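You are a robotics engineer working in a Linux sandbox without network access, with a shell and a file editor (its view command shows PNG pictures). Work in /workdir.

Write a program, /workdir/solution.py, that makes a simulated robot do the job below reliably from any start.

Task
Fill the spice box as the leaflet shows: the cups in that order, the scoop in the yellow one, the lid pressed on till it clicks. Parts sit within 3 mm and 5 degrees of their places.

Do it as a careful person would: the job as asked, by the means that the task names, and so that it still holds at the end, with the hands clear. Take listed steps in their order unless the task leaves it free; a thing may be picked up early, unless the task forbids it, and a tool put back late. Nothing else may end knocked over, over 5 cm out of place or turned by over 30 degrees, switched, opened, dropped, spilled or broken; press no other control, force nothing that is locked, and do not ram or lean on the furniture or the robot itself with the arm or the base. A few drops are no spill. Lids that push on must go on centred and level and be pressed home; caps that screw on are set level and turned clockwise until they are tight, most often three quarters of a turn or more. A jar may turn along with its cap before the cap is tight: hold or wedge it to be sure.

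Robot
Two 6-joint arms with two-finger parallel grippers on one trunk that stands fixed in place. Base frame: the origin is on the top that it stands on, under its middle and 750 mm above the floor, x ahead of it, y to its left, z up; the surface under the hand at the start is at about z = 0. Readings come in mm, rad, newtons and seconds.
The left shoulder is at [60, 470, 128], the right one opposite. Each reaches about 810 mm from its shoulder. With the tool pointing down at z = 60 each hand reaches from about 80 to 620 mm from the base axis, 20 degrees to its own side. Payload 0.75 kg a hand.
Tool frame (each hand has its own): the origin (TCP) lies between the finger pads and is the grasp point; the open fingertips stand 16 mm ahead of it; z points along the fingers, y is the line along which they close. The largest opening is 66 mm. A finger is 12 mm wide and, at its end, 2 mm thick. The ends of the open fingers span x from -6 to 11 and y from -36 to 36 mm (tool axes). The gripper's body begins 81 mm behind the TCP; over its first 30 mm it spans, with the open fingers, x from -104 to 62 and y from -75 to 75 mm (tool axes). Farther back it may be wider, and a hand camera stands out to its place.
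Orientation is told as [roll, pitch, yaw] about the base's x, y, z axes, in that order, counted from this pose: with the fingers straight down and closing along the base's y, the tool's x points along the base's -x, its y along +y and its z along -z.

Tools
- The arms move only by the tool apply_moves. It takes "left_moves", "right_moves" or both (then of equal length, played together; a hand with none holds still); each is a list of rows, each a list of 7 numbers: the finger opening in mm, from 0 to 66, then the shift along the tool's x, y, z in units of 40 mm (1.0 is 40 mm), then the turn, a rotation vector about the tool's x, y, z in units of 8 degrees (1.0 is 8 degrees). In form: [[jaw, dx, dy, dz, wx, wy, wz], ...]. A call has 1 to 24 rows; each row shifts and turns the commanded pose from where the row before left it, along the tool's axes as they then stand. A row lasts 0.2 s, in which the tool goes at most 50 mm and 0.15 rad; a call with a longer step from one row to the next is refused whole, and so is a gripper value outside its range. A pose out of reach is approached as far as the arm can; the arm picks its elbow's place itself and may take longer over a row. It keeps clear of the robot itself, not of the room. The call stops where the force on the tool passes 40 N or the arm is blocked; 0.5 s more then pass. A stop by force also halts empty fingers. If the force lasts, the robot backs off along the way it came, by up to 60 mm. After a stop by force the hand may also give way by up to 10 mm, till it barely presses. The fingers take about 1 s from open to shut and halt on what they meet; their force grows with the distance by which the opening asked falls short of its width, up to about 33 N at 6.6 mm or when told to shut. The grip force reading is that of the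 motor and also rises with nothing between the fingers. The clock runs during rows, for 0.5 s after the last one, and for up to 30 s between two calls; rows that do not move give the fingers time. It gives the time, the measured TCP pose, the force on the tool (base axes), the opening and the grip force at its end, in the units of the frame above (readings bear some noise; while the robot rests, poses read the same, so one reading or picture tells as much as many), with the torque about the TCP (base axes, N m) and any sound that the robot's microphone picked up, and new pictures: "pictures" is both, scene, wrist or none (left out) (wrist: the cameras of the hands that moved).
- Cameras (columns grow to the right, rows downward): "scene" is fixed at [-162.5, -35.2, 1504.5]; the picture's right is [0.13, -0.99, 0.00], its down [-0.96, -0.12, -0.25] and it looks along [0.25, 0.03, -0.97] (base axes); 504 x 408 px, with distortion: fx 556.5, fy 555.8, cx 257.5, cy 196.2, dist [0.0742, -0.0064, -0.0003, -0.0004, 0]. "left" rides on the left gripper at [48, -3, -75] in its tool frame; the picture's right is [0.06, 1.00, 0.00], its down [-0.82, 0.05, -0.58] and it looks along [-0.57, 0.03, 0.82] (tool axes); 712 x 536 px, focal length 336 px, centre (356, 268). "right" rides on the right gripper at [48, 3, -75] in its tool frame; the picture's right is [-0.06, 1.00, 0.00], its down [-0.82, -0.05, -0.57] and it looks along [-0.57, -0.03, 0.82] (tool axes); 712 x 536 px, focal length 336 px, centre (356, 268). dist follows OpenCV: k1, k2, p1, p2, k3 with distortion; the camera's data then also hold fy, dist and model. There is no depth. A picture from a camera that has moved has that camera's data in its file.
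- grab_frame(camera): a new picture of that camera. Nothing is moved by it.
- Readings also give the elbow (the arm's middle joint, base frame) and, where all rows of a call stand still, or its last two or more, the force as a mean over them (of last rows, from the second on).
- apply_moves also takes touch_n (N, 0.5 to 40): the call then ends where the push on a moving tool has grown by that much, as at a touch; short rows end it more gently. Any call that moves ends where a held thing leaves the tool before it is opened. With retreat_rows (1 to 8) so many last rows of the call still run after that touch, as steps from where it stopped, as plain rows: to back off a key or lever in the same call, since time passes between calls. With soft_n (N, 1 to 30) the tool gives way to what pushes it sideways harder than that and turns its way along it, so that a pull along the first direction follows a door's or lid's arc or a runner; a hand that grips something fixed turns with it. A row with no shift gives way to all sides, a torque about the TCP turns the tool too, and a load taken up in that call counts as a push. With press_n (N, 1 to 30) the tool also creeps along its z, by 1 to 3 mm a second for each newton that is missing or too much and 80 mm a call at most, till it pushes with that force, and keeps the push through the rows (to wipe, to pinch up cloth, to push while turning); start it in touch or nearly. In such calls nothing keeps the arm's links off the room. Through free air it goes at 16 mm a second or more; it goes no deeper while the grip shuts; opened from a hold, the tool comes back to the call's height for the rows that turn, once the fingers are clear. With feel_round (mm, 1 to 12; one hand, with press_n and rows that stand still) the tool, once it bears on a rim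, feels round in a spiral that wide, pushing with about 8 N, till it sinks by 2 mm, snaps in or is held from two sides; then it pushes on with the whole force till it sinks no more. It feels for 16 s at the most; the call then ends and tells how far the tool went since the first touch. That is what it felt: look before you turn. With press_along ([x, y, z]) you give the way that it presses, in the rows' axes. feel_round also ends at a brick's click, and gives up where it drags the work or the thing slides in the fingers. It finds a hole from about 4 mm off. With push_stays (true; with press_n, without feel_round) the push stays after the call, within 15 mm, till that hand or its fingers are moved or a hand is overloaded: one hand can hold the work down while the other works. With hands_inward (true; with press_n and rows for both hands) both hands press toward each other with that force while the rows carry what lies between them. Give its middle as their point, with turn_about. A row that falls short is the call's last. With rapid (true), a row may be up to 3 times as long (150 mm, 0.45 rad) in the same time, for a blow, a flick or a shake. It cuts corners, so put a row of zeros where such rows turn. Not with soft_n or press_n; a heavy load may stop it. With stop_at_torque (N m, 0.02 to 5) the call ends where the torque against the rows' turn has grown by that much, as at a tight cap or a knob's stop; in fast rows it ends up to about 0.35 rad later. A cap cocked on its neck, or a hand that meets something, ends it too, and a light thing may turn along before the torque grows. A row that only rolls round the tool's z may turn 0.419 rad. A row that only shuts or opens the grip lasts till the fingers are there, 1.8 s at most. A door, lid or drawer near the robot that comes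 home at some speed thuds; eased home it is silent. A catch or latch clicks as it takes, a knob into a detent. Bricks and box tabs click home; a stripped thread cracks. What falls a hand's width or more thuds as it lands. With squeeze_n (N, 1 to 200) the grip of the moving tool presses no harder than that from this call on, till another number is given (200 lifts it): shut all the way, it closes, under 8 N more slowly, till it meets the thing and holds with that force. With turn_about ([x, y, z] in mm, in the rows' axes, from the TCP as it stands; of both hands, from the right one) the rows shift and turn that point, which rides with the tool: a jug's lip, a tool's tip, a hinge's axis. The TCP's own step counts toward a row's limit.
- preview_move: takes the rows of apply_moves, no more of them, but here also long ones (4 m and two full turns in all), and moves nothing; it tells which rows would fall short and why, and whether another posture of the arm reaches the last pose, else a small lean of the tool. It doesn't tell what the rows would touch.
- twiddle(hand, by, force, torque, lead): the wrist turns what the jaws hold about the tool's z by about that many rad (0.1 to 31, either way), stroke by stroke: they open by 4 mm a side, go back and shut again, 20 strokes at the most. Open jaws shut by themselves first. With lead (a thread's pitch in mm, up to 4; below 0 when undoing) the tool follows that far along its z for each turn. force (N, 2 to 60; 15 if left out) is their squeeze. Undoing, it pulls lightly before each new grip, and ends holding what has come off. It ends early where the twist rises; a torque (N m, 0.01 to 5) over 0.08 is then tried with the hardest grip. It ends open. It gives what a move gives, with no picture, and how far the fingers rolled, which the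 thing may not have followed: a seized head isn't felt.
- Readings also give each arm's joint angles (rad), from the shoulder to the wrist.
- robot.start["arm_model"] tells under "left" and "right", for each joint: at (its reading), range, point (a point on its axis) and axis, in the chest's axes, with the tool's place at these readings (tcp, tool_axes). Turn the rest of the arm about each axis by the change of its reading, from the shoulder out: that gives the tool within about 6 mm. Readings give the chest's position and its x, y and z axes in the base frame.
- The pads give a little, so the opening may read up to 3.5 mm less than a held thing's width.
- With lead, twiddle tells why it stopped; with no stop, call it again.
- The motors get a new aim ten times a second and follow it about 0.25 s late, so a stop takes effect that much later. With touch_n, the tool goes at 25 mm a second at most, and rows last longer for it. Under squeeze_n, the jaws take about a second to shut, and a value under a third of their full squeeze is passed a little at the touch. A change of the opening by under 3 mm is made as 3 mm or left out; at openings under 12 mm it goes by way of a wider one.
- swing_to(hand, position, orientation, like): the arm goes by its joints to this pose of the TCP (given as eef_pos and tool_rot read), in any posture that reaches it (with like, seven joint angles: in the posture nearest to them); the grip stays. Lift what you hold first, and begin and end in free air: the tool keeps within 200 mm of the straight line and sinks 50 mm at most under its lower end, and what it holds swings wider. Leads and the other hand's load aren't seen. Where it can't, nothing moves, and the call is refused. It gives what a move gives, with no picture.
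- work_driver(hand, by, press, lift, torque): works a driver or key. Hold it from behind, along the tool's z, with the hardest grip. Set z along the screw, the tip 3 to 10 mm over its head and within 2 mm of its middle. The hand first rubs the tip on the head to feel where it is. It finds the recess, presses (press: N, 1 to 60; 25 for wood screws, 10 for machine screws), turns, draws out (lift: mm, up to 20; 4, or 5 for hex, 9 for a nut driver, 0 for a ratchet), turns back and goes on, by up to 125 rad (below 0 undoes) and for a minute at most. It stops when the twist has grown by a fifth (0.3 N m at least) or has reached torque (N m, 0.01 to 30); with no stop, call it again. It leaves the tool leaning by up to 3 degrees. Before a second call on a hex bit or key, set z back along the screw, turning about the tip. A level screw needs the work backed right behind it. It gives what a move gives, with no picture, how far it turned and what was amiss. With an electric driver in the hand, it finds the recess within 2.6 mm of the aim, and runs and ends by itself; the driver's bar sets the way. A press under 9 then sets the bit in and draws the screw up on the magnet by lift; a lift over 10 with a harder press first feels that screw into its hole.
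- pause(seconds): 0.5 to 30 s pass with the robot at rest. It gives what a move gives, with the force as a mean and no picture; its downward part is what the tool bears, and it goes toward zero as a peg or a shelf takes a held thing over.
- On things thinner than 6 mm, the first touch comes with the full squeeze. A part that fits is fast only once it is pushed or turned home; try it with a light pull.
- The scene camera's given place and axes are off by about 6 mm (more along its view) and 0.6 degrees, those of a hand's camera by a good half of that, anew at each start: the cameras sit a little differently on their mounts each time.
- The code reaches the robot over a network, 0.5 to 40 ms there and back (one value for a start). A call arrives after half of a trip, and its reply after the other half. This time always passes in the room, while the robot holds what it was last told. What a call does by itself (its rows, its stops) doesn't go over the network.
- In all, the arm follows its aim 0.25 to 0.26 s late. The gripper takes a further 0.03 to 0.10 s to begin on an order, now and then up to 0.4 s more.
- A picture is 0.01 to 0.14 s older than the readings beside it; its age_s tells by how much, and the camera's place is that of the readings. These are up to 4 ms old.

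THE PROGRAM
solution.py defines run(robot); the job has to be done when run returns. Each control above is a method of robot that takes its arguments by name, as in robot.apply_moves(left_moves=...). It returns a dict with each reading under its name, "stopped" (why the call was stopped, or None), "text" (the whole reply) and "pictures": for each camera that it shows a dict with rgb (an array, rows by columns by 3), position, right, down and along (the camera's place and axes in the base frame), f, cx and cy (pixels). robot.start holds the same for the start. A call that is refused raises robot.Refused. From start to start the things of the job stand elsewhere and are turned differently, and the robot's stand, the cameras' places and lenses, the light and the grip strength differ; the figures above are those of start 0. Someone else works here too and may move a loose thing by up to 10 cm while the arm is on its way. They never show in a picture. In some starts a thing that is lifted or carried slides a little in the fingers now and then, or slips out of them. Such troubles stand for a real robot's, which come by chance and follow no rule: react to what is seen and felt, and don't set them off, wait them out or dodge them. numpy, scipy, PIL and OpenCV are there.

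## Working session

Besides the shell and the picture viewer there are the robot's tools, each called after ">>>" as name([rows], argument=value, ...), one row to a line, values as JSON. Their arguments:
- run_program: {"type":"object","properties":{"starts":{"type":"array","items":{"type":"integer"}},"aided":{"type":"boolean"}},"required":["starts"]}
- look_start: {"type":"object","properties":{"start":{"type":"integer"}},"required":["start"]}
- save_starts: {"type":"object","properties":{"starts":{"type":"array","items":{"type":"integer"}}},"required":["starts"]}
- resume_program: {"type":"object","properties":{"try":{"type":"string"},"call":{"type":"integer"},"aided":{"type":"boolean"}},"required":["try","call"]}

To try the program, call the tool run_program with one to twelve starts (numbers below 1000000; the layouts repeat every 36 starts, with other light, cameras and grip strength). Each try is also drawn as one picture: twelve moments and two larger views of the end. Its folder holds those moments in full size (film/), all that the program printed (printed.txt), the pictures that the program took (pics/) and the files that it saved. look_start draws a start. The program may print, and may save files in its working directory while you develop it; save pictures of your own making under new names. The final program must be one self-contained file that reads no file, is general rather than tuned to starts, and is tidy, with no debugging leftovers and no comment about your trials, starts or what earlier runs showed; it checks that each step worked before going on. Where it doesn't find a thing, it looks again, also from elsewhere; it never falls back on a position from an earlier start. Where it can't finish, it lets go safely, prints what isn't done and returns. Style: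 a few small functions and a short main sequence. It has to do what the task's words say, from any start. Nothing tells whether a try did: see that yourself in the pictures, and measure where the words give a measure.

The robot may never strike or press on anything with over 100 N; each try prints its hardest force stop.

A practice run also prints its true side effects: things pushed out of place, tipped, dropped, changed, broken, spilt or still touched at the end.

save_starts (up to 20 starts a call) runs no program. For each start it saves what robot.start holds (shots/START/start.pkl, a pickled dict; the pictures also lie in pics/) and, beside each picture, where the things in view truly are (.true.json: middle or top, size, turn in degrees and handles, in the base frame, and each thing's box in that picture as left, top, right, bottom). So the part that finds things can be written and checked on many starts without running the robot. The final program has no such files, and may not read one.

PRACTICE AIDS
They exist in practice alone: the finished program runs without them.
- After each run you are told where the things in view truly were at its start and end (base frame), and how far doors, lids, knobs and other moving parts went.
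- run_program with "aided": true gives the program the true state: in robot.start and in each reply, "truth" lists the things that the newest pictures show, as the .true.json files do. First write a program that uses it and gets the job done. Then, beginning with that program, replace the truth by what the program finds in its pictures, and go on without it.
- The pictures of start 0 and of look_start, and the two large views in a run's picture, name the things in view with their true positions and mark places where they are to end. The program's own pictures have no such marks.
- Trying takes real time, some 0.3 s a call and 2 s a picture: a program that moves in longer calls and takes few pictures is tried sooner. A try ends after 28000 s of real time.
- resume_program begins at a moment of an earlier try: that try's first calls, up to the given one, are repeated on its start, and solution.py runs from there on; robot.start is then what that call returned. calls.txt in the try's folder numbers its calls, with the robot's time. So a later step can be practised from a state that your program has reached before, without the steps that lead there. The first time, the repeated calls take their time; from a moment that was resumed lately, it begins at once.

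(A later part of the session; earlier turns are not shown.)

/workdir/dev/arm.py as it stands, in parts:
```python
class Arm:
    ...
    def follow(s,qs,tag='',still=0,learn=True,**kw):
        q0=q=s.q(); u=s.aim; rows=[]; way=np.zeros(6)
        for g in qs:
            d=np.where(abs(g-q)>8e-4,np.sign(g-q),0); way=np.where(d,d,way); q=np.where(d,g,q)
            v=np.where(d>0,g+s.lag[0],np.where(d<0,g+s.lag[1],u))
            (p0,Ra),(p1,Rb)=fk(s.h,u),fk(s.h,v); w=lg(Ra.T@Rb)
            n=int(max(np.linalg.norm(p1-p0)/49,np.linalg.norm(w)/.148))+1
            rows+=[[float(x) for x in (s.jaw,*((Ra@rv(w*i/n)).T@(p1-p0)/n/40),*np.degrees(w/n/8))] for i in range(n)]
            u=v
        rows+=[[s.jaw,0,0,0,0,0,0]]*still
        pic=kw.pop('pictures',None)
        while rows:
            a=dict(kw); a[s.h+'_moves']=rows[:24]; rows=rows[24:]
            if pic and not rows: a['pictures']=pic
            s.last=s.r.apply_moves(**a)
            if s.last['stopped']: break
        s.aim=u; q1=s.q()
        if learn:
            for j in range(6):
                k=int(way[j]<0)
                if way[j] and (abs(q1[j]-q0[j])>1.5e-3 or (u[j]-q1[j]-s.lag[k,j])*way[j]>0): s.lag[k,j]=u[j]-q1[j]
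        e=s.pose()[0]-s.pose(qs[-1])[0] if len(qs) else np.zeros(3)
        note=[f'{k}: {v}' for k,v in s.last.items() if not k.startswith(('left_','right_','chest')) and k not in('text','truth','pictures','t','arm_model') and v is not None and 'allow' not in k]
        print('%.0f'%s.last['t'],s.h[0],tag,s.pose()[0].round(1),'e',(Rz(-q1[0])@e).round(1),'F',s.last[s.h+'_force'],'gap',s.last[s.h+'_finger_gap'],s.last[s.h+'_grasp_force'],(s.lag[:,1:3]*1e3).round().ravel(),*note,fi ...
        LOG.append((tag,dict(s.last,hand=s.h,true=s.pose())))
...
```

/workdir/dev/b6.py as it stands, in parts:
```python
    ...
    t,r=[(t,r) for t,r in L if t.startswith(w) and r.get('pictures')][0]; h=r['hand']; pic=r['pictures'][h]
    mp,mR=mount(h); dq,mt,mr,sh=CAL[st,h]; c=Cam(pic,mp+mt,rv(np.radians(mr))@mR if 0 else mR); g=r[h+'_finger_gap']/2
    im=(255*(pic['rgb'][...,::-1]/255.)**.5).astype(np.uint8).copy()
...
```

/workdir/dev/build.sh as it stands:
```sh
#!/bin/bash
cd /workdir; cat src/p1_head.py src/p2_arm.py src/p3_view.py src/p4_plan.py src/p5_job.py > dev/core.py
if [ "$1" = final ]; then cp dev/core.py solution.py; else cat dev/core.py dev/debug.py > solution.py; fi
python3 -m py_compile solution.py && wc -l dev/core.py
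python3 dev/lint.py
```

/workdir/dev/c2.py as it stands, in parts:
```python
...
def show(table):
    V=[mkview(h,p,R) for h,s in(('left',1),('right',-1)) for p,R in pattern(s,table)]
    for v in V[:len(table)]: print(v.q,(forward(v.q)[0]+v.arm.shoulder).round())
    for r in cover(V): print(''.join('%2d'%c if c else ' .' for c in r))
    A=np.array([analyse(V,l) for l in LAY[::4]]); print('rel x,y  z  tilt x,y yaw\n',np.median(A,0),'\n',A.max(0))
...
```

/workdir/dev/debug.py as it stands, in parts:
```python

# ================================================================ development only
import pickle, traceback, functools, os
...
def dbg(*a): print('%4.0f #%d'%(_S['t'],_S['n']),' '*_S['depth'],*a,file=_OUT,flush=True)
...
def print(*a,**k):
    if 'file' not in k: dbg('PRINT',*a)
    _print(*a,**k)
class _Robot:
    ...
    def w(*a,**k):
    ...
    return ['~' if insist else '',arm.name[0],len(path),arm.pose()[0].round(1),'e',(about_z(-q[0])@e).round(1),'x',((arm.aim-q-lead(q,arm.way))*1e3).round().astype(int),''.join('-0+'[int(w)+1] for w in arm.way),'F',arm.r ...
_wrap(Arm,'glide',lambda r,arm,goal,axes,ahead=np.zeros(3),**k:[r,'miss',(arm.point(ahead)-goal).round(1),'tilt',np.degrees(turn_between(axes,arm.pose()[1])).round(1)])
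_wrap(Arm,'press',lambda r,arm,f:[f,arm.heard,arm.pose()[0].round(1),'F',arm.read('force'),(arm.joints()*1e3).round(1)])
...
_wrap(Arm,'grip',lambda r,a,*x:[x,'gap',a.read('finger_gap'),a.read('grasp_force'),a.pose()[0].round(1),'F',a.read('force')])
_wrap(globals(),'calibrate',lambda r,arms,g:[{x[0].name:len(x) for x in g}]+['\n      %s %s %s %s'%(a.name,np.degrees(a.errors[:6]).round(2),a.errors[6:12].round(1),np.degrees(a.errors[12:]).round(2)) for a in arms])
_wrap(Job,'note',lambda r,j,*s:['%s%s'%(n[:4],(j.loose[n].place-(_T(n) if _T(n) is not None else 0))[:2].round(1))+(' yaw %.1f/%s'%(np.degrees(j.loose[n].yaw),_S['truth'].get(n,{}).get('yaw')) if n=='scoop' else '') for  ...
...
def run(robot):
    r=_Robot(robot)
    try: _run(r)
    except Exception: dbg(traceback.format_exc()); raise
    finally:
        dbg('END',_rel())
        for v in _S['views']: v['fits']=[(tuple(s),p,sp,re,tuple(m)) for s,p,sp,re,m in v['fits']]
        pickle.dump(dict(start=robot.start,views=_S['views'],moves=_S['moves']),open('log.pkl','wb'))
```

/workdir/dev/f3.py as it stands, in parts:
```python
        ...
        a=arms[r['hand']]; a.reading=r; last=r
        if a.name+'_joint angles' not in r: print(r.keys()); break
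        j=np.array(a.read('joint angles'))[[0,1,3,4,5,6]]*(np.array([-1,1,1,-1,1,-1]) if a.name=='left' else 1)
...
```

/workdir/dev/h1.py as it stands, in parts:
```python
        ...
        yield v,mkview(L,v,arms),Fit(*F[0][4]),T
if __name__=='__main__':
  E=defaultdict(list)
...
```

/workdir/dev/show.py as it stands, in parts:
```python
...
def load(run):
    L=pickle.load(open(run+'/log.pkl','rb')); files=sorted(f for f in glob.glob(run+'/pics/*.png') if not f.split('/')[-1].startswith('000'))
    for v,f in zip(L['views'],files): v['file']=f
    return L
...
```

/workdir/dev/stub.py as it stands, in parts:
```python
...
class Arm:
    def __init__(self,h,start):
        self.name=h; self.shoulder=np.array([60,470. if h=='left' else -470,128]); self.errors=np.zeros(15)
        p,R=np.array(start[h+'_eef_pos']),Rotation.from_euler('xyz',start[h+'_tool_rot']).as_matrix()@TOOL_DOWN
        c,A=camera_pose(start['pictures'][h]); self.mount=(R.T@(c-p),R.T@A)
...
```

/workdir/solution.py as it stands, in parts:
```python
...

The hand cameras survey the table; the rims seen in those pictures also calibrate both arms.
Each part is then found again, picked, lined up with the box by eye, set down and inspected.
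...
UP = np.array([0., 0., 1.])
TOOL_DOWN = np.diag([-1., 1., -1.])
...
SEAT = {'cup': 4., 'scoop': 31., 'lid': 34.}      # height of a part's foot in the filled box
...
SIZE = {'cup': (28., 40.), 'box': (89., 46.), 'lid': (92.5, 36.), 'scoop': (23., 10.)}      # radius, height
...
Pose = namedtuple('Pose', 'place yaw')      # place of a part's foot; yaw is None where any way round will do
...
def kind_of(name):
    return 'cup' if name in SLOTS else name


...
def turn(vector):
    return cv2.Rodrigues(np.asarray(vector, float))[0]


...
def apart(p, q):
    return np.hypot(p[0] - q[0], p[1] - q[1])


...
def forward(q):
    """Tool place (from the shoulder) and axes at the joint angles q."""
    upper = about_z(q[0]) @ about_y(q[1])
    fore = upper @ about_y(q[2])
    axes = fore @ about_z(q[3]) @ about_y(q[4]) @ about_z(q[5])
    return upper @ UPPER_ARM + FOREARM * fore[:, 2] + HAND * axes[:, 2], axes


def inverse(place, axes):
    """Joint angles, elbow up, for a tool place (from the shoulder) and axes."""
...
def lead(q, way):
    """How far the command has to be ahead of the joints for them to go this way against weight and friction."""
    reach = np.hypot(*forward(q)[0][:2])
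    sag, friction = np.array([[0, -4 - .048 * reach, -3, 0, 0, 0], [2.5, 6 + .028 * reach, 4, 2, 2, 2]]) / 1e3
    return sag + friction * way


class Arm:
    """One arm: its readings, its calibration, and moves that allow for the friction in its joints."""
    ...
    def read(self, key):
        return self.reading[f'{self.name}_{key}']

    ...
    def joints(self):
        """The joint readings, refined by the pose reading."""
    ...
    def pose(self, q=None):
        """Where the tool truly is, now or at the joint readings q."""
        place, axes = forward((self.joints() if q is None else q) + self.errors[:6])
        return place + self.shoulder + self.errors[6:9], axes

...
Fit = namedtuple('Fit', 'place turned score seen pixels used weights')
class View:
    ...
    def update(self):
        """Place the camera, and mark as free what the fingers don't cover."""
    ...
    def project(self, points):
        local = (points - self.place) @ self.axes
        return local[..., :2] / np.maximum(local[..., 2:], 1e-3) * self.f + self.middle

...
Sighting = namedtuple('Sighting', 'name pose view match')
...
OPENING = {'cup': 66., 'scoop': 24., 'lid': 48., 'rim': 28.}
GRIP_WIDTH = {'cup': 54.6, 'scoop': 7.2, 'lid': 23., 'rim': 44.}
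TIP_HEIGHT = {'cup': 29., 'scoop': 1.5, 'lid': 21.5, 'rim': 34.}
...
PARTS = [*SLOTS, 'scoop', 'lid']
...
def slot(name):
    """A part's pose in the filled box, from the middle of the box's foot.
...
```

>>> run_program(starts=[1,32,17,28,13,25,31,6], aided=true)

```text
start 1: the program crashed; ended at 226 s after 123 calls; force stops 0; side effects: db turmeric is still touched; picture: runs/017_start1/film.png
truly, at the start (base frame, mm): turmeric cup middle [96.0, -241.0, 20.0], turned -155.0 degrees; chilli cup middle [148.0, 317.0, 20.0], turned 1.0 degrees; salt cup middle [372.0, -365.0, 20.0], turned 90.0 degrees; cardamom cup middle [132.0, 183.0, 20.0], turned 6.0 degrees; lentil cup middle [414.0, 173.0, 20.0], turned 117.0 degrees; mustard cup middle [372.0, 393.0, 20.0], turned 96.0 degrees; cumin cup middle [230.0, 422.0, 20.0], turned 95.0 degrees; spice scoop middle [205.0, -295.0, 5.0], turned 169.0 degrees; spice box lid middle [359.0, -205.0, 18.0], turned -102.0 degrees; spice box middle [310.0, 25.0, 23.0], turned -90.0 degrees; spice box leaflet middle [584.0, 25.0, 133.0], turned -90.0 degrees; rice tin middle [231.0, -490.0, 23.0], turned -90.0 degrees; stew tin middle [361.0, -500.0, 23.0], turned -90.0 degrees
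truly, at the end (base frame, mm): turmeric cup middle [309.0, 25.0, 25.0], turned -65.0 degrees; chilli cup middle [148.0, 317.0, 20.0], turned 1.0 degrees; salt cup middle [372.0, -365.0, 20.0], turned 90.0 degrees; cardamom cup middle [132.0, 183.0, 20.0], turned 6.0 degrees; lentil cup middle [414.0, 173.0, 20.0], turned 117.0 degrees; mustard cup middle [372.0, 393.0, 20.0], turned 96.0 degrees; cumin cup middle [230.0, 422.0, 20.0], turned 95.0 degrees; spice scoop middle [205.0, -295.0, 5.0], turned 169.0 degrees; spice box lid middle [359.0, -205.0, 18.0], turned -102.0 degrees; spice box middle [310.0, 25.0, 23.0], turned -90.0 degrees; pan lid middle [570.0, 485.0, 106.0], turned -94.0 degrees; spice box leaflet middle [584.0, 25.0, 133.0], turned -90.0 degrees; clear tub middle [570.0, 485.0, 50.0], turned -94.0 degrees
Traceback (most recent call last):
  File "solution.py", line 1157, in run
    try: _run(r)
         ~~~~^^^
  File "solution.py", line 1084, in run
    job.put_in(to_do[0])
    ~~~~~~~~~~^^^^^^^^^^
  File "solution.py", line 1121, in w
    try: r=f(*a,**k)
           ~^^^^^^^^
  File "solution.py", line 1034, in put_in
    step[0](step[1])
    ~~~~~~~^^^^^^^^^
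  File "solution.py", line 974, in transfer
    self.seat(arm, name, foot)
    ~~~~~~~~~^^^^^^^^^^^^^^^^^
  File "solution.py", line 958, in seat
    if arm.glide(middle + entry, axes, foot, high=2.5, step=6) and arm.glide(middle + goal, axes, foot, .8):
                                                                   ~~~~~~~~~^^^^^^^^^^^^^^^^^^^^^^^^^^^^^^^
  File "solution.py", line 1124, in w
    m=show(r,*a,**k)
TypeError: <lambda>() takes from 4 to 5 positional arguments but 6 were given

start 32: the program crashed; ended at 229 s after 118 calls; force stops 0; side effects: db turmeric is still touched; picture: runs/017_start32/film.png
truly, at the start (base frame, mm): turmeric cup middle [73.0, 99.0, 20.0], turned 147.0 degrees; chilli cup middle [334.0, 546.0, 20.0], turned 156.0 degrees; salt cup middle [149.0, -182.0, 20.0], turned -130.0 degrees; cardamom cup middle [165.0, 343.0, 20.0], turned -96.0 degrees; lentil cup middle [213.0, 497.0, 20.0], turned -61.0 degrees; mustard cup middle [143.0, 184.0, 20.0], turned 179.0 degrees; cumin cup middle [410.0, 370.0, 20.0], turned -109.0 degrees; spice scoop middle [208.0, 31.0, 5.0], turned -50.0 degrees; spice box lid middle [360.0, -40.0, 18.0], turned -96.0 degrees; spice box middle [310.0, 175.0, 23.0], turned -90.0 degrees; spice box leaflet middle [584.0, 175.0, 133.0], turned -90.0 degrees; rice tin middle [231.0, -340.0, 23.0], turned -90.0 degrees; stew tin middle [361.0, -350.0, 23.0], turned -90.0 degrees; pan lid middle [570.0, 635.0, 106.0], turned -94.0 degrees
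truly, at the end (base frame, mm): turmeric cup middle [311.0, 174.0, 24.0], turned 42.0 degrees; chilli cup middle [334.0, 546.0, 20.0], turned 156.0 degrees; salt cup middle [149.0, -182.0, 20.0], turned -130.0 degrees; cardamom cup middle [165.0, 343.0, 20.0], turned -96.0 degrees; lentil cup middle [213.0, 497.0, 20.0], turned -61.0 degrees; mustard cup middle [143.0, 184.0, 20.0], turned 179.0 degrees; cumin cup middle [410.0, 370.0, 20.0], turned -109.0 degrees; spice scoop middle [208.0, 31.0, 5.0], turned -50.0 degrees; spice box lid middle [360.0, -40.0, 18.0], turned -96.0 degrees; spice box middle [311.0, 175.0, 23.0], turned -90.0 degrees; dal tin middle [376.0, -480.0, 23.0], turned -90.0 degrees; stew tin middle [361.0, -350.0, 23.0], turned -90.0 degrees; tiffin lid middle [483.0, -405.0, 18.0], turned -90.0 degrees; spice box leaflet middle [584.0, 175.0, 133.0], turned -90.0 degrees; tiffin carrier middle [237.0, -478.0, 70.0], turned -91.0 degrees; rice tin middle [231.0, -340.0, 23.0], turned -90.0 degrees
Traceback (most recent call last):
  File "solution.py", line 1157, in run
    try: _run(r)
         ~~~~^^^
  File "solution.py", line 1084, in run
    job.put_in(to_do[0])
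    ~~~~~~~~~~^^^^^^^^^^
  File "solution.py", line 1121, in w
    try: r=f(*a,**k)
           ~^^^^^^^^
  File "solution.py", line 1034, in put_in
    step[0](step[1])
    ~~~~~~~^^^^^^^^^
  File "solution.py", line 974, in transfer
    self.seat(arm, name, foot)
    ~~~~~~~~~^^^^^^^^^^^^^^^^^
  File "solution.py", line 958, in seat
    if arm.glide(middle + entry, axes, foot, high=2.5, step=6) and arm.glide(middle + goal, axes, foot, .8):
                                                                   ~~~~~~~~~^^^^^^^^^^^^^^^^^^^^^^^^^^^^^^^
  File "solution.py", line 1124, in w
    m=show(r,*a,**k)
TypeError: <lambda>() takes from 4 to 5 positional arguments but 6 were given

start 17: the program crashed; ended at 220 s after 116 calls; force stops 0; side effects: db turmeric is still touched; picture: runs/017_start17/film.png
truly, at the start (base frame, mm): turmeric cup middle [297.0, -240.0, 20.0], turned 16.0 degrees; salt cup middle [137.0, -34.0, 20.0], turned -124.0 degrees; cardamom cup middle [203.0, 141.0, 20.0], turned 53.0 degrees; lentil cup middle [377.0, 141.0, 20.0], turned -84.0 degrees; mustard cup middle [115.0, 235.0, 20.0], turned 155.0 degrees; cumin cup middle [283.0, 252.0, 20.0], turned 15.0 degrees; spice scoop middle [459.0, -176.0, 5.0], turned 138.0 degrees; spice box lid middle [528.0, -350.0, 18.0], turned 118.0 degrees; spice box leaflet middle [529.0, 88.0, 133.0], turned -93.0 degrees; spice box middle [310.0, -25.0, 23.0], turned -90.0 degrees; stew tin middle [361.0, -550.0, 23.0], turned -90.0 degrees; rice tin middle [231.0, -540.0, 23.0], turned -90.0 degrees; pan lid middle [570.0, 435.0, 106.0], turned -94.0 degrees; clear tub middle [570.0, 435.0, 50.0], turned -94.0 degrees
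truly, at the end (base frame, mm): turmeric cup middle [310.0, -25.0, 25.0], turned 31.0 degrees; chilli cup middle [107.0, 141.0, 20.0], turned -172.0 degrees; salt cup middle [137.0, -34.0, 20.0], turned -124.0 degrees; cardamom cup middle [203.0, 141.0, 20.0], turned 53.0 degrees; lentil cup middle [377.0, 141.0, 20.0], turned -84.0 degrees; mustard cup middle [115.0, 235.0, 20.0], turned 155.0 degrees; cumin cup middle [283.0, 252.0, 20.0], turned 15.0 degrees; spice scoop middle [459.0, -176.0, 5.0], turned 138.0 degrees; spice box lid middle [528.0, -350.0, 18.0], turned 118.0 degrees; spice box middle [310.0, -25.0, 23.0], turned -90.0 degrees; pan lid middle [570.0, 435.0, 106.0], turned -94.0 degrees; spice box leaflet middle [529.0, 88.0, 133.0], turned -93.0 degrees; clear tub middle [570.0, 435.0, 50.0], turned -94.0 degrees
Traceback (most recent call last):
  File "solution.py", line 1157, in run
    try: _run(r)
         ~~~~^^^
  File "solution.py", line 1084, in run
    job.put_in(to_do[0])
    ~~~~~~~~~~^^^^^^^^^^
  File "solution.py", line 1121, in w
    try: r=f(*a,**k)
           ~^^^^^^^^
  File "solution.py", line 1034, in put_in
    step[0](step[1])
    ~~~~~~~^^^^^^^^^
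  File "solution.py", line 974, in transfer
    self.seat(arm, name, foot)
    ~~~~~~~~~^^^^^^^^^^^^^^^^^
  File "solution.py", line 958, in seat
    if arm.glide(middle + entry, axes, foot, high=2.5, step=6) and arm.glide(middle + goal, axes, foot, .8):
                                                                   ~~~~~~~~~^^^^^^^^^^^^^^^^^^^^^^^^^^^^^^^
  File "solution.py", line 1124, in w
    m=show(r,*a,**k)
TypeError: <lambda>() takes from 4 to 5 positional arguments but 6 were given

start 28: the program crashed; ended at 219 s after 115 calls; force stops 0; side effects: db turmeric is still touched; picture: runs/017_start28/film.png
truly, at the start (base frame, mm): turmeric cup middle [100.0, -328.0, 20.0], turned -46.0 degrees; chilli cup middle [326.0, 322.0, 20.0], turned 37.0 degrees; salt cup middle [242.0, -415.0, 20.0], turned 4.0 degrees; cardamom cup middle [139.0, -97.0, 20.0], turned -98.0 degrees; lentil cup middle [420.0, 279.0, 20.0], turned 51.0 degrees; mustard cup middle [241.0, 186.0, 20.0], turned -119.0 degrees; cumin cup middle [418.0, 169.0, 20.0], turned 85.0 degrees; spice scoop middle [36.0, -105.0, 5.0], turned -46.0 degrees; spice box lid middle [353.0, -239.0, 18.0], turned -83.0 degrees; spice box middle [310.0, -25.0, 23.0], turned -90.0 degrees; spice box leaflet middle [587.0, -9.0, 133.0], turned -90.0 degrees; rice tin middle [231.0, -540.0, 23.0], turned -90.0 degrees; stew tin middle [361.0, -550.0, 23.0], turned -90.0 degrees
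truly, at the end (base frame, mm): turmeric cup middle [309.0, -25.0, 25.0], turned -106.0 degrees; chilli cup middle [326.0, 322.0, 20.0], turned 37.0 degrees; salt cup middle [242.0, -415.0, 20.0], turned 4.0 degrees; cardamom cup middle [139.0, -97.0, 20.0], turned -98.0 degrees; lentil cup middle [420.0, 279.0, 20.0], turned 51.0 degrees; mustard cup middle [241.0, 186.0, 20.0], turned -119.0 degrees; cumin cup middle [418.0, 169.0, 20.0], turned 85.0 degrees; spice scoop middle [36.0, -105.0, 5.0], turned -46.0 degrees; spice box lid middle [353.0, -239.0, 18.0], turned -83.0 degrees; spice box middle [310.0, -25.0, 23.0], turned -90.0 degrees; pan lid middle [570.0, 435.0, 106.0], turned -94.0 degrees; spice box leaflet middle [587.0, -9.0, 133.0], turned -90.0 degrees; clear tub middle [570.0, 435.0, 50.0], turned -94.0 degrees
Traceback (most recent call last):
  File "solution.py", line 1157, in run
    try: _run(r)
         ~~~~^^^
  File "solution.py", line 1084, in run
    job.put_in(to_do[0])
    ~~~~~~~~~~^^^^^^^^^^
  File "solution.py", line 1121, in w
    try: r=f(*a,**k)
           ~^^^^^^^^
  File "solution.py", line 1034, in put_in
    step[0](step[1])
    ~~~~~~~^^^^^^^^^
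  File "solution.py", line 974, in transfer
    self.seat(arm, name, foot)
    ~~~~~~~~~^^^^^^^^^^^^^^^^^
  File "solution.py", line 958, in seat
    if arm.glide(middle + entry, axes, foot, high=2.5, step=6) and arm.glide(middle + goal, axes, foot, .8):
                                                                   ~~~~~~~~~^^^^^^^^^^^^^^^^^^^^^^^^^^^^^^^
  File "solution.py", line 1124, in w
    m=show(r,*a,**k)
TypeError: <lambda>() takes from 4 to 5 positional arguments but 6 were given

start 13: the program crashed; ended at 217 s after 114 calls; force stops 0; side effects: db turmeric is still touched; picture: runs/017_start13/film.png
truly, at the start (base frame, mm): turmeric cup middle [160.0, -202.0, 20.0], turned 150.0 degrees; chilli cup middle [349.0, 259.0, 20.0], turned -141.0 degrees; salt cup middle [186.0, -295.0, 20.0], turned 109.0 degrees; cardamom cup middle [155.0, -7.0, 20.0], turned 56.0 degrees; lentil cup middle [476.0, 257.0, 20.0], turned 76.0 degrees; mustard cup middle [188.0, 331.0, 20.0], turned -82.0 degrees; cumin cup middle [162.0, 124.0, 20.0], turned -42.0 degrees; spice scoop middle [191.0, -457.0, 5.0], turned -20.0 degrees; spice box lid middle [342.0, -278.0, 18.0], turned -97.0 degrees; spice box middle [311.0, -25.0, 23.0], turned -90.0 degrees; spice box leaflet middle [584.0, -25.0, 133.0], turned -90.0 degrees; rice tin middle [231.0, -540.0, 23.0], turned -90.0 degrees
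truly, at the end (base frame, mm): turmeric cup middle [311.0, -25.0, 25.0], turned 134.0 degrees; chilli cup middle [349.0, 259.0, 20.0], turned -141.0 degrees; salt cup middle [186.0, -295.0, 20.0], turned 109.0 degrees; cardamom cup middle [155.0, -7.0, 20.0], turned 56.0 degrees; lentil cup middle [476.0, 257.0, 20.0], turned 76.0 degrees; mustard cup middle [188.0, 331.0, 20.0], turned -82.0 degrees; cumin cup middle [162.0, 124.0, 20.0], turned -42.0 degrees; spice box lid middle [342.0, -278.0, 18.0], turned -97.0 degrees; spice box middle [311.0, -25.0, 23.0], turned -90.0 degrees; pan lid middle [570.0, 435.0, 106.0], turned -94.0 degrees; spice box leaflet middle [584.0, -25.0, 133.0], turned -90.0 degrees; clear tub middle [570.0, 435.0, 50.0], turned -94.0 degrees
Traceback (most recent call last):
  File "solution.py", line 1157, in run
    try: _run(r)
         ~~~~^^^
  File "solution.py", line 1084, in run
    job.put_in(to_do[0])
    ~~~~~~~~~~^^^^^^^^^^
  File "solution.py", line 1121, in w
    try: r=f(*a,**k)
           ~^^^^^^^^
  File "solution.py", line 1034, in put_in
    step[0](step[1])
    ~~~~~~~^^^^^^^^^
  File "solution.py", line 974, in transfer
    self.seat(arm, name, foot)
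    ~~~~~~~~~^^^^^^^^^^^^^^^^^
  File "solution.py", line 958, in seat
    if arm.glide(middle + entry, axes, foot, high=2.5, step=6) and arm.glide(middle + goal, axes, foot, .8):
                                                                   ~~~~~~~~~^^^^^^^^^^^^^^^^^^^^^^^^^^^^^^^
  File "solution.py", line 1124, in w
    m=show(r,*a,**k)
TypeError: <lambda>() takes from 4 to 5 positional arguments but 6 were given

start 25: the program crashed; ended at 238 s after 126 calls; force stops 0; side effects: db turmeric is still touched; picture: runs/017_start25/film.png
truly, at the start (base frame, mm): turmeric cup middle [41.0, -298.0, 20.0], turned 112.0 degrees; chilli cup middle [365.0, 173.0, 20.0], turned 75.0 degrees; salt cup middle [155.0, -214.0, 20.0], turned 98.0 degrees; cardamom cup middle [272.0, 168.0, 20.0], turned -47.0 degrees; mustard cup middle [527.0, 282.0, 20.0], turned 143.0 degrees; cumin cup middle [150.0, -109.0, 20.0], turned -79.0 degrees; spice scoop middle [313.0, -429.0, 5.0], turned -8.0 degrees; spice box lid middle [366.0, -259.0, 18.0], turned -85.0 degrees; spice box middle [310.0, -25.0, 23.0], turned -90.0 degrees; rice tin middle [231.0, -540.0, 23.0], turned -90.0 degrees; stew tin middle [361.0, -550.0, 23.0], turned -90.0 degrees; spice box leaflet middle [584.0, -25.0, 133.0], turned -90.0 degrees; tiffin carrier middle [237.0, -680.0, 70.0], turned -90.0 degrees; tiffin lid middle [483.0, -605.0, 18.0], turned -90.0 degrees; dal tin middle [376.0, -680.0, 23.0], turned -90.0 degrees
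truly, at the end (base frame, mm): turmeric cup middle [311.0, -25.0, 24.0], turned 110.0 degrees; chilli cup middle [365.0, 173.0, 20.0], turned 75.0 degrees; salt cup middle [155.0, -214.0, 20.0], turned 98.0 degrees; cardamom cup middle [272.0, 168.0, 20.0], turned -47.0 degrees; lentil cup middle [221.0, 326.0, 20.0], turned 163.0 degrees; mustard cup middle [527.0, 282.0, 20.0], turned 143.0 degrees; cumin cup middle [150.0, -109.0, 20.0], turned -79.0 degrees; spice box lid middle [366.0, -259.0, 18.0], turned -85.0 degrees; spice box middle [310.0, -25.0, 23.0], turned -90.0 degrees; pan lid middle [570.0, 435.0, 106.0], turned -94.0 degrees; spice box leaflet middle [584.0, -25.0, 133.0], turned -90.0 degrees; clear tub middle [570.0, 435.0, 50.0], turned -94.0 degrees
Traceback (most recent call last):
  File "solution.py", line 1157, in run
    try: _run(r)
         ~~~~^^^
  File "solution.py", line 1084, in run
    job.put_in(to_do[0])
    ~~~~~~~~~~^^^^^^^^^^
  File "solution.py", line 1121, in w
    try: r=f(*a,**k)
           ~^^^^^^^^
  File "solution.py", line 1034, in put_in
    step[0](step[1])
    ~~~~~~~^^^^^^^^^
  File "solution.py", line 974, in transfer
    self.seat(arm, name, foot)
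    ~~~~~~~~~^^^^^^^^^^^^^^^^^
  File "solution.py", line 958, in seat
    if arm.glide(middle + entry, axes, foot, high=2.5, step=6) and arm.glide(middle + goal, axes, foot, .8):
                                                                   ~~~~~~~~~^^^^^^^^^^^^^^^^^^^^^^^^^^^^^^^
  File "solution.py", line 1124, in w
    m=show(r,*a,**k)
TypeError: <lambda>() takes from 4 to 5 positional arguments but 6 were given

start 31: the program crashed; ended at 218 s after 115 calls; force stops 0; side effects: db turmeric is still touched; picture: runs/017_start31/film.png
truly, at the start (base frame, mm): turmeric cup middle [144.0, -81.0, 20.0], turned 120.0 degrees; chilli cup middle [90.0, 313.0, 20.0], turned -45.0 degrees; salt cup middle [194.0, -245.0, 20.0], turned -83.0 degrees; cardamom cup middle [158.0, 182.0, 20.0], turned -142.0 degrees; lentil cup middle [444.0, 261.0, 20.0], turned -158.0 degrees; mustard cup middle [157.0, 21.0, 20.0], turned 19.0 degrees; cumin cup middle [258.0, 145.0, 20.0], turned -179.0 degrees; spice scoop middle [113.0, -348.0, 5.0], turned -16.0 degrees; spice box lid middle [366.0, -233.0, 18.0], turned -90.0 degrees; spice box middle [310.0, -25.0, 23.0], turned -90.0 degrees; spice box leaflet middle [584.0, -25.0, 133.0], turned -90.0 degrees; pan lid middle [570.0, 435.0, 106.0], turned -94.0 degrees; clear tub middle [570.0, 435.0, 50.0], turned -94.0 degrees
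truly, at the end (base frame, mm): turmeric cup middle [311.0, -25.0, 26.0], turned 105.0 degrees; chilli cup middle [90.0, 313.0, 20.0], turned -45.0 degrees; salt cup middle [194.0, -245.0, 20.0], turned -83.0 degrees; cardamom cup middle [158.0, 182.0, 20.0], turned -142.0 degrees; lentil cup middle [444.0, 261.0, 20.0], turned -158.0 degrees; mustard cup middle [157.0, 21.0, 20.0], turned 19.0 degrees; cumin cup middle [258.0, 145.0, 20.0], turned -179.0 degrees; spice scoop middle [113.0, -348.0, 5.0], turned -16.0 degrees; spice box lid middle [366.0, -233.0, 18.0], turned -90.0 degrees; spice box middle [311.0, -25.0, 23.0], turned -90.0 degrees; pan lid middle [570.0, 435.0, 106.0], turned -94.0 degrees; spice box leaflet middle [584.0, -25.0, 133.0], turned -90.0 degrees; clear tub middle [570.0, 435.0, 50.0], turned -94.0 degrees
Traceback (most recent call last):
  File "solution.py", line 1157, in run
    try: _run(r)
         ~~~~^^^
  File "solution.py", line 1084, in run
    job.put_in(to_do[0])
    ~~~~~~~~~~^^^^^^^^^^
  File "solution.py", line 1121, in w
    try: r=f(*a,**k)
           ~^^^^^^^^
  File "solution.py", line 1034, in put_in
    step[0](step[1])
    ~~~~~~~^^^^^^^^^
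  File "solution.py", line 974, in transfer
    self.seat(arm, name, foot)
    ~~~~~~~~~^^^^^^^^^^^^^^^^^
  File "solution.py", line 958, in seat
    if arm.glide(middle + entry, axes, foot, high=2.5, step=6) and arm.glide(middle + goal, axes, foot, .8):
                                                                   ~~~~~~~~~^^^^^^^^^^^^^^^^^^^^^^^^^^^^^^^
  File "solution.py", line 1124, in w
    m=show(r,*a,**k)
TypeError: <lambda>() takes from 4 to 5 positional arguments but 6 were given

start 6: the program crashed; ended at 224 s after 121 calls; force stops 0; side effects: db turmeric is still touched; picture: runs/017_start6/film.png
truly, at the start (base frame, mm): turmeric cup middle [370.0, -330.0, 20.0], turned -178.0 degrees; chilli cup middle [101.0, 197.0, 20.0], turned -168.0 degrees; salt cup middle [160.0, -101.0, 20.0], turned -7.0 degrees; cardamom cup middle [175.0, 372.0, 20.0], turned -92.0 degrees; lentil cup middle [320.0, 250.0, 20.0], turned 125.0 degrees; mustard cup middle [397.0, 404.0, 20.0], turned 37.0 degrees; cumin cup middle [84.0, 88.0, 20.0], turned -84.0 degrees; spice scoop middle [172.0, -323.0, 5.0], turned 105.0 degrees; spice box lid middle [385.0, -160.0, 18.0], turned -90.0 degrees; spice box middle [310.0, 75.0, 23.0], turned -90.0 degrees; spice box leaflet middle [584.0, 75.0, 133.0], turned -90.0 degrees; stew tin middle [361.0, -450.0, 23.0], turned -90.0 degrees; rice tin middle [231.0, -440.0, 23.0], turned -90.0 degrees; tiffin lid middle [483.0, -505.0, 18.0], turned -90.0 degrees; dal tin middle [376.0, -580.0, 23.0], turned -90.0 degrees; tiffin carrier middle [237.0, -580.0, 70.0], turned -90.0 degrees
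truly, at the end (base frame, mm): turmeric cup middle [310.0, 75.0, 24.0], turned -74.0 degrees; chilli cup middle [101.0, 197.0, 20.0], turned -168.0 degrees; salt cup middle [160.0, -101.0, 20.0], turned -7.0 degrees; cardamom cup middle [175.0, 372.0, 20.0], turned -92.0 degrees; lentil cup middle [320.0, 250.0, 20.0], turned 125.0 degrees; mustard cup middle [397.0, 404.0, 20.0], turned 37.0 degrees; cumin cup middle [84.0, 88.0, 20.0], turned -84.0 degrees; spice scoop middle [172.0, -323.0, 5.0], turned 105.0 degrees; spice box lid middle [385.0, -160.0, 18.0], turned -90.0 degrees; spice box middle [310.0, 75.0, 23.0], turned -90.0 degrees; pan lid middle [570.0, 535.0, 106.0], turned -94.0 degrees; spice box leaflet middle [584.0, 75.0, 133.0], turned -90.0 degrees; clear tub middle [570.0, 535.0, 50.0], turned -94.0 degrees
Traceback (most recent call last):
  File "solution.py", line 1157, in run
    try: _run(r)
         ~~~~^^^
  File "solution.py", line 1084, in run
    job.put_in(to_do[0])
    ~~~~~~~~~~^^^^^^^^^^
  File "solution.py", line 1121, in w
    try: r=f(*a,**k)
           ~^^^^^^^^
  File "solution.py", line 1034, in put_in
    step[0](step[1])
    ~~~~~~~^^^^^^^^^
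  File "solution.py", line 974, in transfer
    self.seat(arm, name, foot)
    ~~~~~~~~~^^^^^^^^^^^^^^^^^
  File "solution.py", line 958, in seat
    if arm.glide(middle + entry, axes, foot, high=2.5, step=6) and arm.glide(middle + goal, axes, foot, .8):
                                                                   ~~~~~~~~~^^^^^^^^^^^^^^^^^^^^^^^^^^^^^^^
  File "solution.py", line 1124, in w
    m=show(r,*a,**k)
TypeError: <lambda>() takes from 4 to 5 positional arguments but 6 were given
```

```bash
cd /workdir && python3 - <<'E'
p='/workdir/dev/debug.py'; s=open(p).read()
s=s.replace("""            m=show(r,*a,**k)
""","""            try: m=show(r,*a,**k)
            except Exception as e: m=['(debug failed)',repr(e)]
""")
s=s.replace("ahead=np.zeros(3),**k:","ahead=np.zeros(3),*x,**k:")
s=s.replace("except Exception: dbg(traceback.format_exc()); raise","except Exception as e: dbg(traceback.format_exc()); print('CRASH',repr(e))")
open(p,'w').write(s)
E
cat > dev/mock.py <<'E'
"""mock.py START [seed] [p_slip]: runs solution.py on an ideal kinematic mock with oracle vision (logic smoke test only)"""
import sys,os,pickle,json,glob,numpy as np
from scipy.spatial.transform import Rotation
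os.makedirs('/tmp/mock',exist_ok=True); os.chdir('/tmp/mock')
start_no=int(sys.argv[1]); rng=np.random.default_rng(int(sys.argv[2]) if len(sys.argv)>2 else 0); PS=float(sys.argv[3]) if len(sys.argv)>3 else 0
src=open('/workdir/solution.py').read(); core,_,debug=src.partition('# ================================================================ development only')
G={'__name__':'sol'}; exec(compile(core,'solution.py','exec'),G); globals().update({k:v for k,v in G.items() if not k.startswith('__')})
start=pickle.load(open(f'/workdir/shots/{start_no}/start.pkl','rb')); W={}
for d in [start_no]+[start_no+36*k for k in range(1,4)]:
  for f in glob.glob(f'/workdir/shots/{d}/pics/*.true.json'):
    J=json.load(open(f))
    for t in (J if isinstance(J,list) else next(v for v in J.values() if isinstance(v,list))):
        n=t['name'].replace('spice ','').replace('box lid','lid').replace(' cup','')
        if n in PARTS+['box']: W[n]=[np.array([*t['centre'][:2],0.]),np.radians(t['yaw'])]
for n in PARTS:
    while n not in W:
        p=np.array([rng.uniform(100,420),rng.uniform(-300,300),0.])
        if all(apart(p,w[0])>SIZE[kind_of(k)][0]+SIZE[kind_of(n)][0]+25 for k,w in W.items()): W[n]=[p,0.]
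def floor(n): return SEAT[kind_of(n)] if apart(W[n][0],W['box'][0])<80 else 0.
class Robot:
    class Refused(Exception): pass
    def __init__(s):
        s.start=start; s.t=0; s.A={}
        for h in('left','right'):
            q=Arm(s,h).joints(); s.A[h]=dict(q=q,cmd=forward(q),gap=66.,held=None,side=1 if h=='left' else -1,sh=np.array([60.,470 if h=='left' else -470,128]))
    def reply(s,**k):
        o=dict(t=s.t,stopped=None,truth=[dict(name=n,centre=(w[0]+[0,0,SIZE[kind_of(n)][1]/2]).tolist(),yaw=np.degrees(w[1]),tilt=0) for n,w in W.items()]); o.update(k)
        for h,a in s.A.items():
            p,R=forward(a['q']); sd=a['side']
            o.update({h+'_eef_pos':(p+a['sh']).tolist(),h+'_tool_rot':Rotation.from_matrix(R@TOOL_DOWN).as_euler('xyz').tolist(),h+'_finger_gap':a['gap'],h+'_force':[0,0,0],h+'_grasp_force':0,h+'_joint angles':np.insert(a['q']*[-sd,1,1,-sd,1,-sd],2,0).tolist()})
        return o
    def pause(s,seconds): s.t+=seconds; return s.reply()
    def grab_frame(s,camera): return dict(pictures={camera:start['pictures'][camera]})
    def swing_to(s,hand,position,orientation,like):
        a=s.A[hand]; a['cmd']=(np.array(position)-a['sh'],Rotation.from_euler('xyz',orientation).as_matrix()@TOOL_DOWN); return s.reply()
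    def apply_moves(s,left_moves=None,right_moves=None,squeeze_n=None):
        h='left' if left_moves else 'right'; a=s.A[h]; rows=left_moves or right_moves; assert len(rows)<=24; out={}; s.t+=.5
        slip=rng.integers(len(rows)) if a['held'] and len(rows)>12 and rng.random()<PS else -1
        for k,r in enumerate(rows):
            r=np.array(r); assert np.isfinite(r).all() and 0<=r[0]<=66 and np.linalg.norm(r[1:4])*40<=50 and np.radians(np.linalg.norm(r[4:])*8)<=.15,r
            p,R=a['cmd']; a['cmd']=p,R=p+R@r[1:4]*40,R@turn(np.radians(r[4:]*8)); aim=inverse(p,R); s.t+=.2
            if np.linalg.norm(forward(aim)[0]-p)>2: print('   mock: out of reach',p+a['sh'])
            q=np.clip(a['q'],aim-lead(a['q'],1),aim-lead(a['q'],-1)); q=np.clip(a['q'],aim-lead(q,1),aim-lead(q,-1)); p,R=forward(q); p=p+a['sh']
            if a['held']:
                n,f,y=a['held']; foot=p+R@f; W[n]=[foot,np.arctan2(R[1,0],R[0,0])+y]; under=floor(n)-foot[2]
                if under>0:
                    q=inverse(p+under*UP-a['sh'],R); W[n][0][2]=floor(n)
                    if n=='lid' and floor(n) and under>9: out['heard']='snap'
            a['q']=q
            if a['held'] and (r[0]>a['gap']+2 or k==slip):
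                n=a['held'][0]; a['held']=None; W[n][0][2]=floor(n)
                if k==slip: a['gap']=0; a['cmd']=forward(q); return s.reply(stopped='the held thing left the tool')
                if rng.random()<.15 and n!='lid': W[n][0][:2]+=rng.normal(0,2,2); W[n][1]+=rng.normal(0,.08)
            if not a['held']:
                near=[n for n in PARTS if apart(W[n][0],p+16*R[:,2])<14 and abs((p+16*R[:,2]-W[n][0])[2]-TIP_HEIGHT[kind_of(n)])<7]
                if r[0]==0 and near and a['gap']>GRIP_WIDTH[kind_of(near[-1])]:
                    n=near[-1]; a['gap']=GRIP_WIDTH[kind_of(n)]; a['held']=n,(W[n][0]-p)@R*[1,0,1],W[n][1]-np.arctan2(R[1,0],R[0,0])
                else:
                    if near and a['gap']==OPENING['rim'] and r[0]==GRIP_WIDTH['rim']: W[near[0]][0]+=R[:,1]*((p-W[near[0]][0])@R[:,1])
                    a['gap']=r[0]
        return s.reply(**out)
def visible(view,n):
    u=view.project(W[n][0]+20*UP); return 20<u[0]<690 and 20<u[1]<500 and apart(view.place,W[n][0])<330
M=lambda p:Fit(p+rng.normal(0,.2,3),np.zeros(3),.7,.8,None,None,None)
G['sight']=lambda view,kind,floor=0.,spread=0,least=0:[Sighting(n,Pose(M(w[0]).place,w[1]),view,M(w[0])) for n,w in W.items() if kind_of(n)==kind and visible(view,n) and abs(w[0][2]-floor)<7]
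G['track']=lambda view,n,pose:Pose(M(W[n][0]).place,W[n][1] if n=='scoop' else pose.yaw) if np.linalg.norm(W[n][0]-pose.place)<8 else None
def _fit(view,shape,place,spread,reach=8):
    n=min((n for n in W if (kind_of(n)=='box')==(reach!=20)),key=lambda n:np.linalg.norm(W[n][0]-place))
    return M(W[n][0]) if np.linalg.norm(W[n][0]-place)<10 else M(place)._replace(score=.1)
G['fit']=_fit; G['calibrate']=lambda *a:None
if debug: exec(compile('\n'*core.count('\n')+debug,'solution.py','exec'),G)
R=Robot(); G['run'](R)
print('mock',start_no,'t %.0f'%R.t,'worst %.1f'%max(np.linalg.norm(W[n][0]-W['box'][0]-slot(n).place) for n in PARTS),*(['debug failed'] if debug and 'debug failed' in open('out.txt').read() else []))
E
dev/build.sh; time python3 dev/mock.py 1 0 .3; grep -E "nudge|park|search|debug f" /tmp/mock/out.txt | head -20; python3 - <<'E'
import pickle
L=pickle.load(open('/workdir/runs/017_start32/log.pkl','rb')); last=None
for v in L['views']:
    t=v['truth'].get('tiffin carrier'); k=t and (t['centre'],t['yaw'],t['size'])
    if k!=last: print(v['n'],v['arm'],k); last=k
E
grep -E " r [0-9]+ " runs/017_start32/out.txt | head -14 | cut -c1-150
```

```text
1088 dev/core.py
turmeric: the held thing left the tool
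chilli: the held thing left the tool
cumin: the held thing left the tool
mustard: the held thing left the tool
scoop: the held thing left the tool
mock 1 t 555 worst 7.0
 152 #102   > search turmeric
 302 #213   > search chilli
 326 #233   > search cumin
 382 #280   > search mustard
 485 #358   > search scoop
7 left ([237.0, -478.0, 70.0], -91.0, [113.0, 117.0, 140.0])
   8 #3   follow  r 27 [ 387.3 -441.3  249.4] e [-1.5  0.1 -0.6] x [-1  5 -7  2  2 -6] -+-0+- F [-9.7, 0.7, -7.4]
  90 #48   follow  r 15 [ 304.4 -336.3  263.4] e [-1.7 -0.1  1.4] x [ 0  8 -3  0  0  1] +-++++ F [9.4, 0.8, 3.8]
  98 #52   follow  r 28 [ 339.3 -462.6  261.4] e [-0.6  0.8 -0.6] x [-3  2 -4  0  0 -4] +++--- F [2.1, 1.1, 4.4]
 102 #55   follow  r 9 [ 463.9 -362.3  249.4] e [-2.  -0.5 -0.6] x [  0   6 -11   3   3  -2] -+-++- F [-12.0, -2.6, -6.9]
 110 #59   follow  r 27 [ 404.3 -334.6  260.4] e [-0.  -2.3 -1.6] x [ 4 -1 -4  5  1  2] -+++++ F [-2.9, -1.7, -1.9]
 114 #62   follow  r 11 [ 288.1 -180.3  261.5] e [-1.5 -0.3 -0.6] x [ 2  3 -7 -2  0  0] ++-+++ F [-7.2, -7.8, -5.8]
 122 #66   follow  r 27 [ 356.7 -173.1  247.8] e [-0.2  0.1 -2.2] x [-2 -1 -6  3  3 -1] +++--- F [3.4, 2.5, 5.6]
 125 #69   follow  r 9 [ 298.9 -324.2  263.6] e [-0.3  0.2  1.5] x [ 1  5  1 -3  1  7] --+-++ F [7.0, 7.5, 3.3]
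 134 #73   follow  r 28 [ 205.5 -233.3  264.8] e [-2.1 -1.5  2.8] x [ 4 13 -3  2  0  3] --++-+ F [4.9, 4.6, 5.0]
 138 #76   follow  r 7 [  91.6 -194.3  261.4] e [-2.4 -1.4 -0.6] x [ 6  6 -9  0 -2  3] ++-+-+ F [-2.6, -7.9, -4.0]
 146 #80   follow  r 28 [ 214.3 -236.9  261.9] e [-0.5  0.8 -0.1] x [-2  2 -2 -1  0 -2] +++--- F [0.7, 0.8, 3.8]
 150 #83   follow  r 9 [203.5 -76.7 249.6] e [-1.3 -0.3 -0.4] x [ 2  3 -6 -3  0 -1] -+-++- F [-5.3, -11.5, -8.2]
 158 #87   follow  r 27 [ 146.4 -109.3  261.5] e [ 0.8 -1.8 -0.6] x [ 4 -2  1  2  1  6] -+++++ F [-0.4, 1.1, 3.7]
 188 #90    follow  r 21 [ 386.2 -441.5  249.9] e [-2.6  0.  -0.1] x [ -2   1  -2   3 -10  -4] -+---- F [-9.1, -0.5, -4.8]
real	0m8.300s
user	0m8.204s
sys	0m0.164s
```

```bash
cd /workdir && grep -E "END|inspect|TRUE" /tmp/mock/out.txt | tail -3 | cut -c1-230; grep -o '"name": "tiffin carrier"[^}]*' shots/32/pics/*.true.json | cut -c1-220; python3 - <<'E'
import pickle
L=pickle.load(open('/workdir/runs/017_start32/log.pkl','rb')); s=L['start']
print([t for t in s.get('truth',[]) if 'tiffin' in t['name']], s['right_eef_pos'], s['right_elbow'])
E
head -4 runs/017_start32/out.txt | cut -c1-170
```

```text
 517 #389   inspect turm[0.1 0. ] card[ 0.1 -0. ] salt[0.3 0.1] chil[ 0.2 -0.1] cumi[-0.   0.3] must[-0.3  1.1] lent[0.4 0.3] scoo[-0.3 -0.1] yaw -90.0 
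           TRUE turm[-0.1 -0.2  0. ] card[-0.  -0.1  0. ] salt[-0.1  0.2  0. ] chil[ 0.4 -0.1  0. ] cumi[-0.2  0.4  0. ] must[-0.5  0.7  0. ] lent[0.1 0.1 0. ] scoo[-0.3 -0.4  0. ] yaw -89
 555 #418  END turm[-0.1 -0.2  0. ] card[-0.  -0.1  0. ] salt[-0.1  0.2  0. ] chil[ 0.4 -0.1  0. ] cumi[-0.2  0.4  0. ] must[-0.5  0.7  0. ] lent[0.1 0.1 0. ] scoo[-0.3 -0.4  0. ] yaw -89 lid[-3.3 -6.2  0. ]
[] [289.9, 9.8, 212.4] [174.0, -230.9, 281.9]
   0 #0  > survey
   8 #3   follow  r 27 [ 387.3 -441.3  249.4] e [-1.5  0.1 -0.6] x [-1  5 -7  2  2 -6] -+-0+- F [-9.7, 0.7, -7.4]
  12 #5   follow  l 10 [305.2 335.7 263.2] e [-0.7 -0.3  1.2] x [ 1  3  1  0 -2  1] +++--- F [0.5, -1.2, 5.3]
  14 #7   look view 0 left
```

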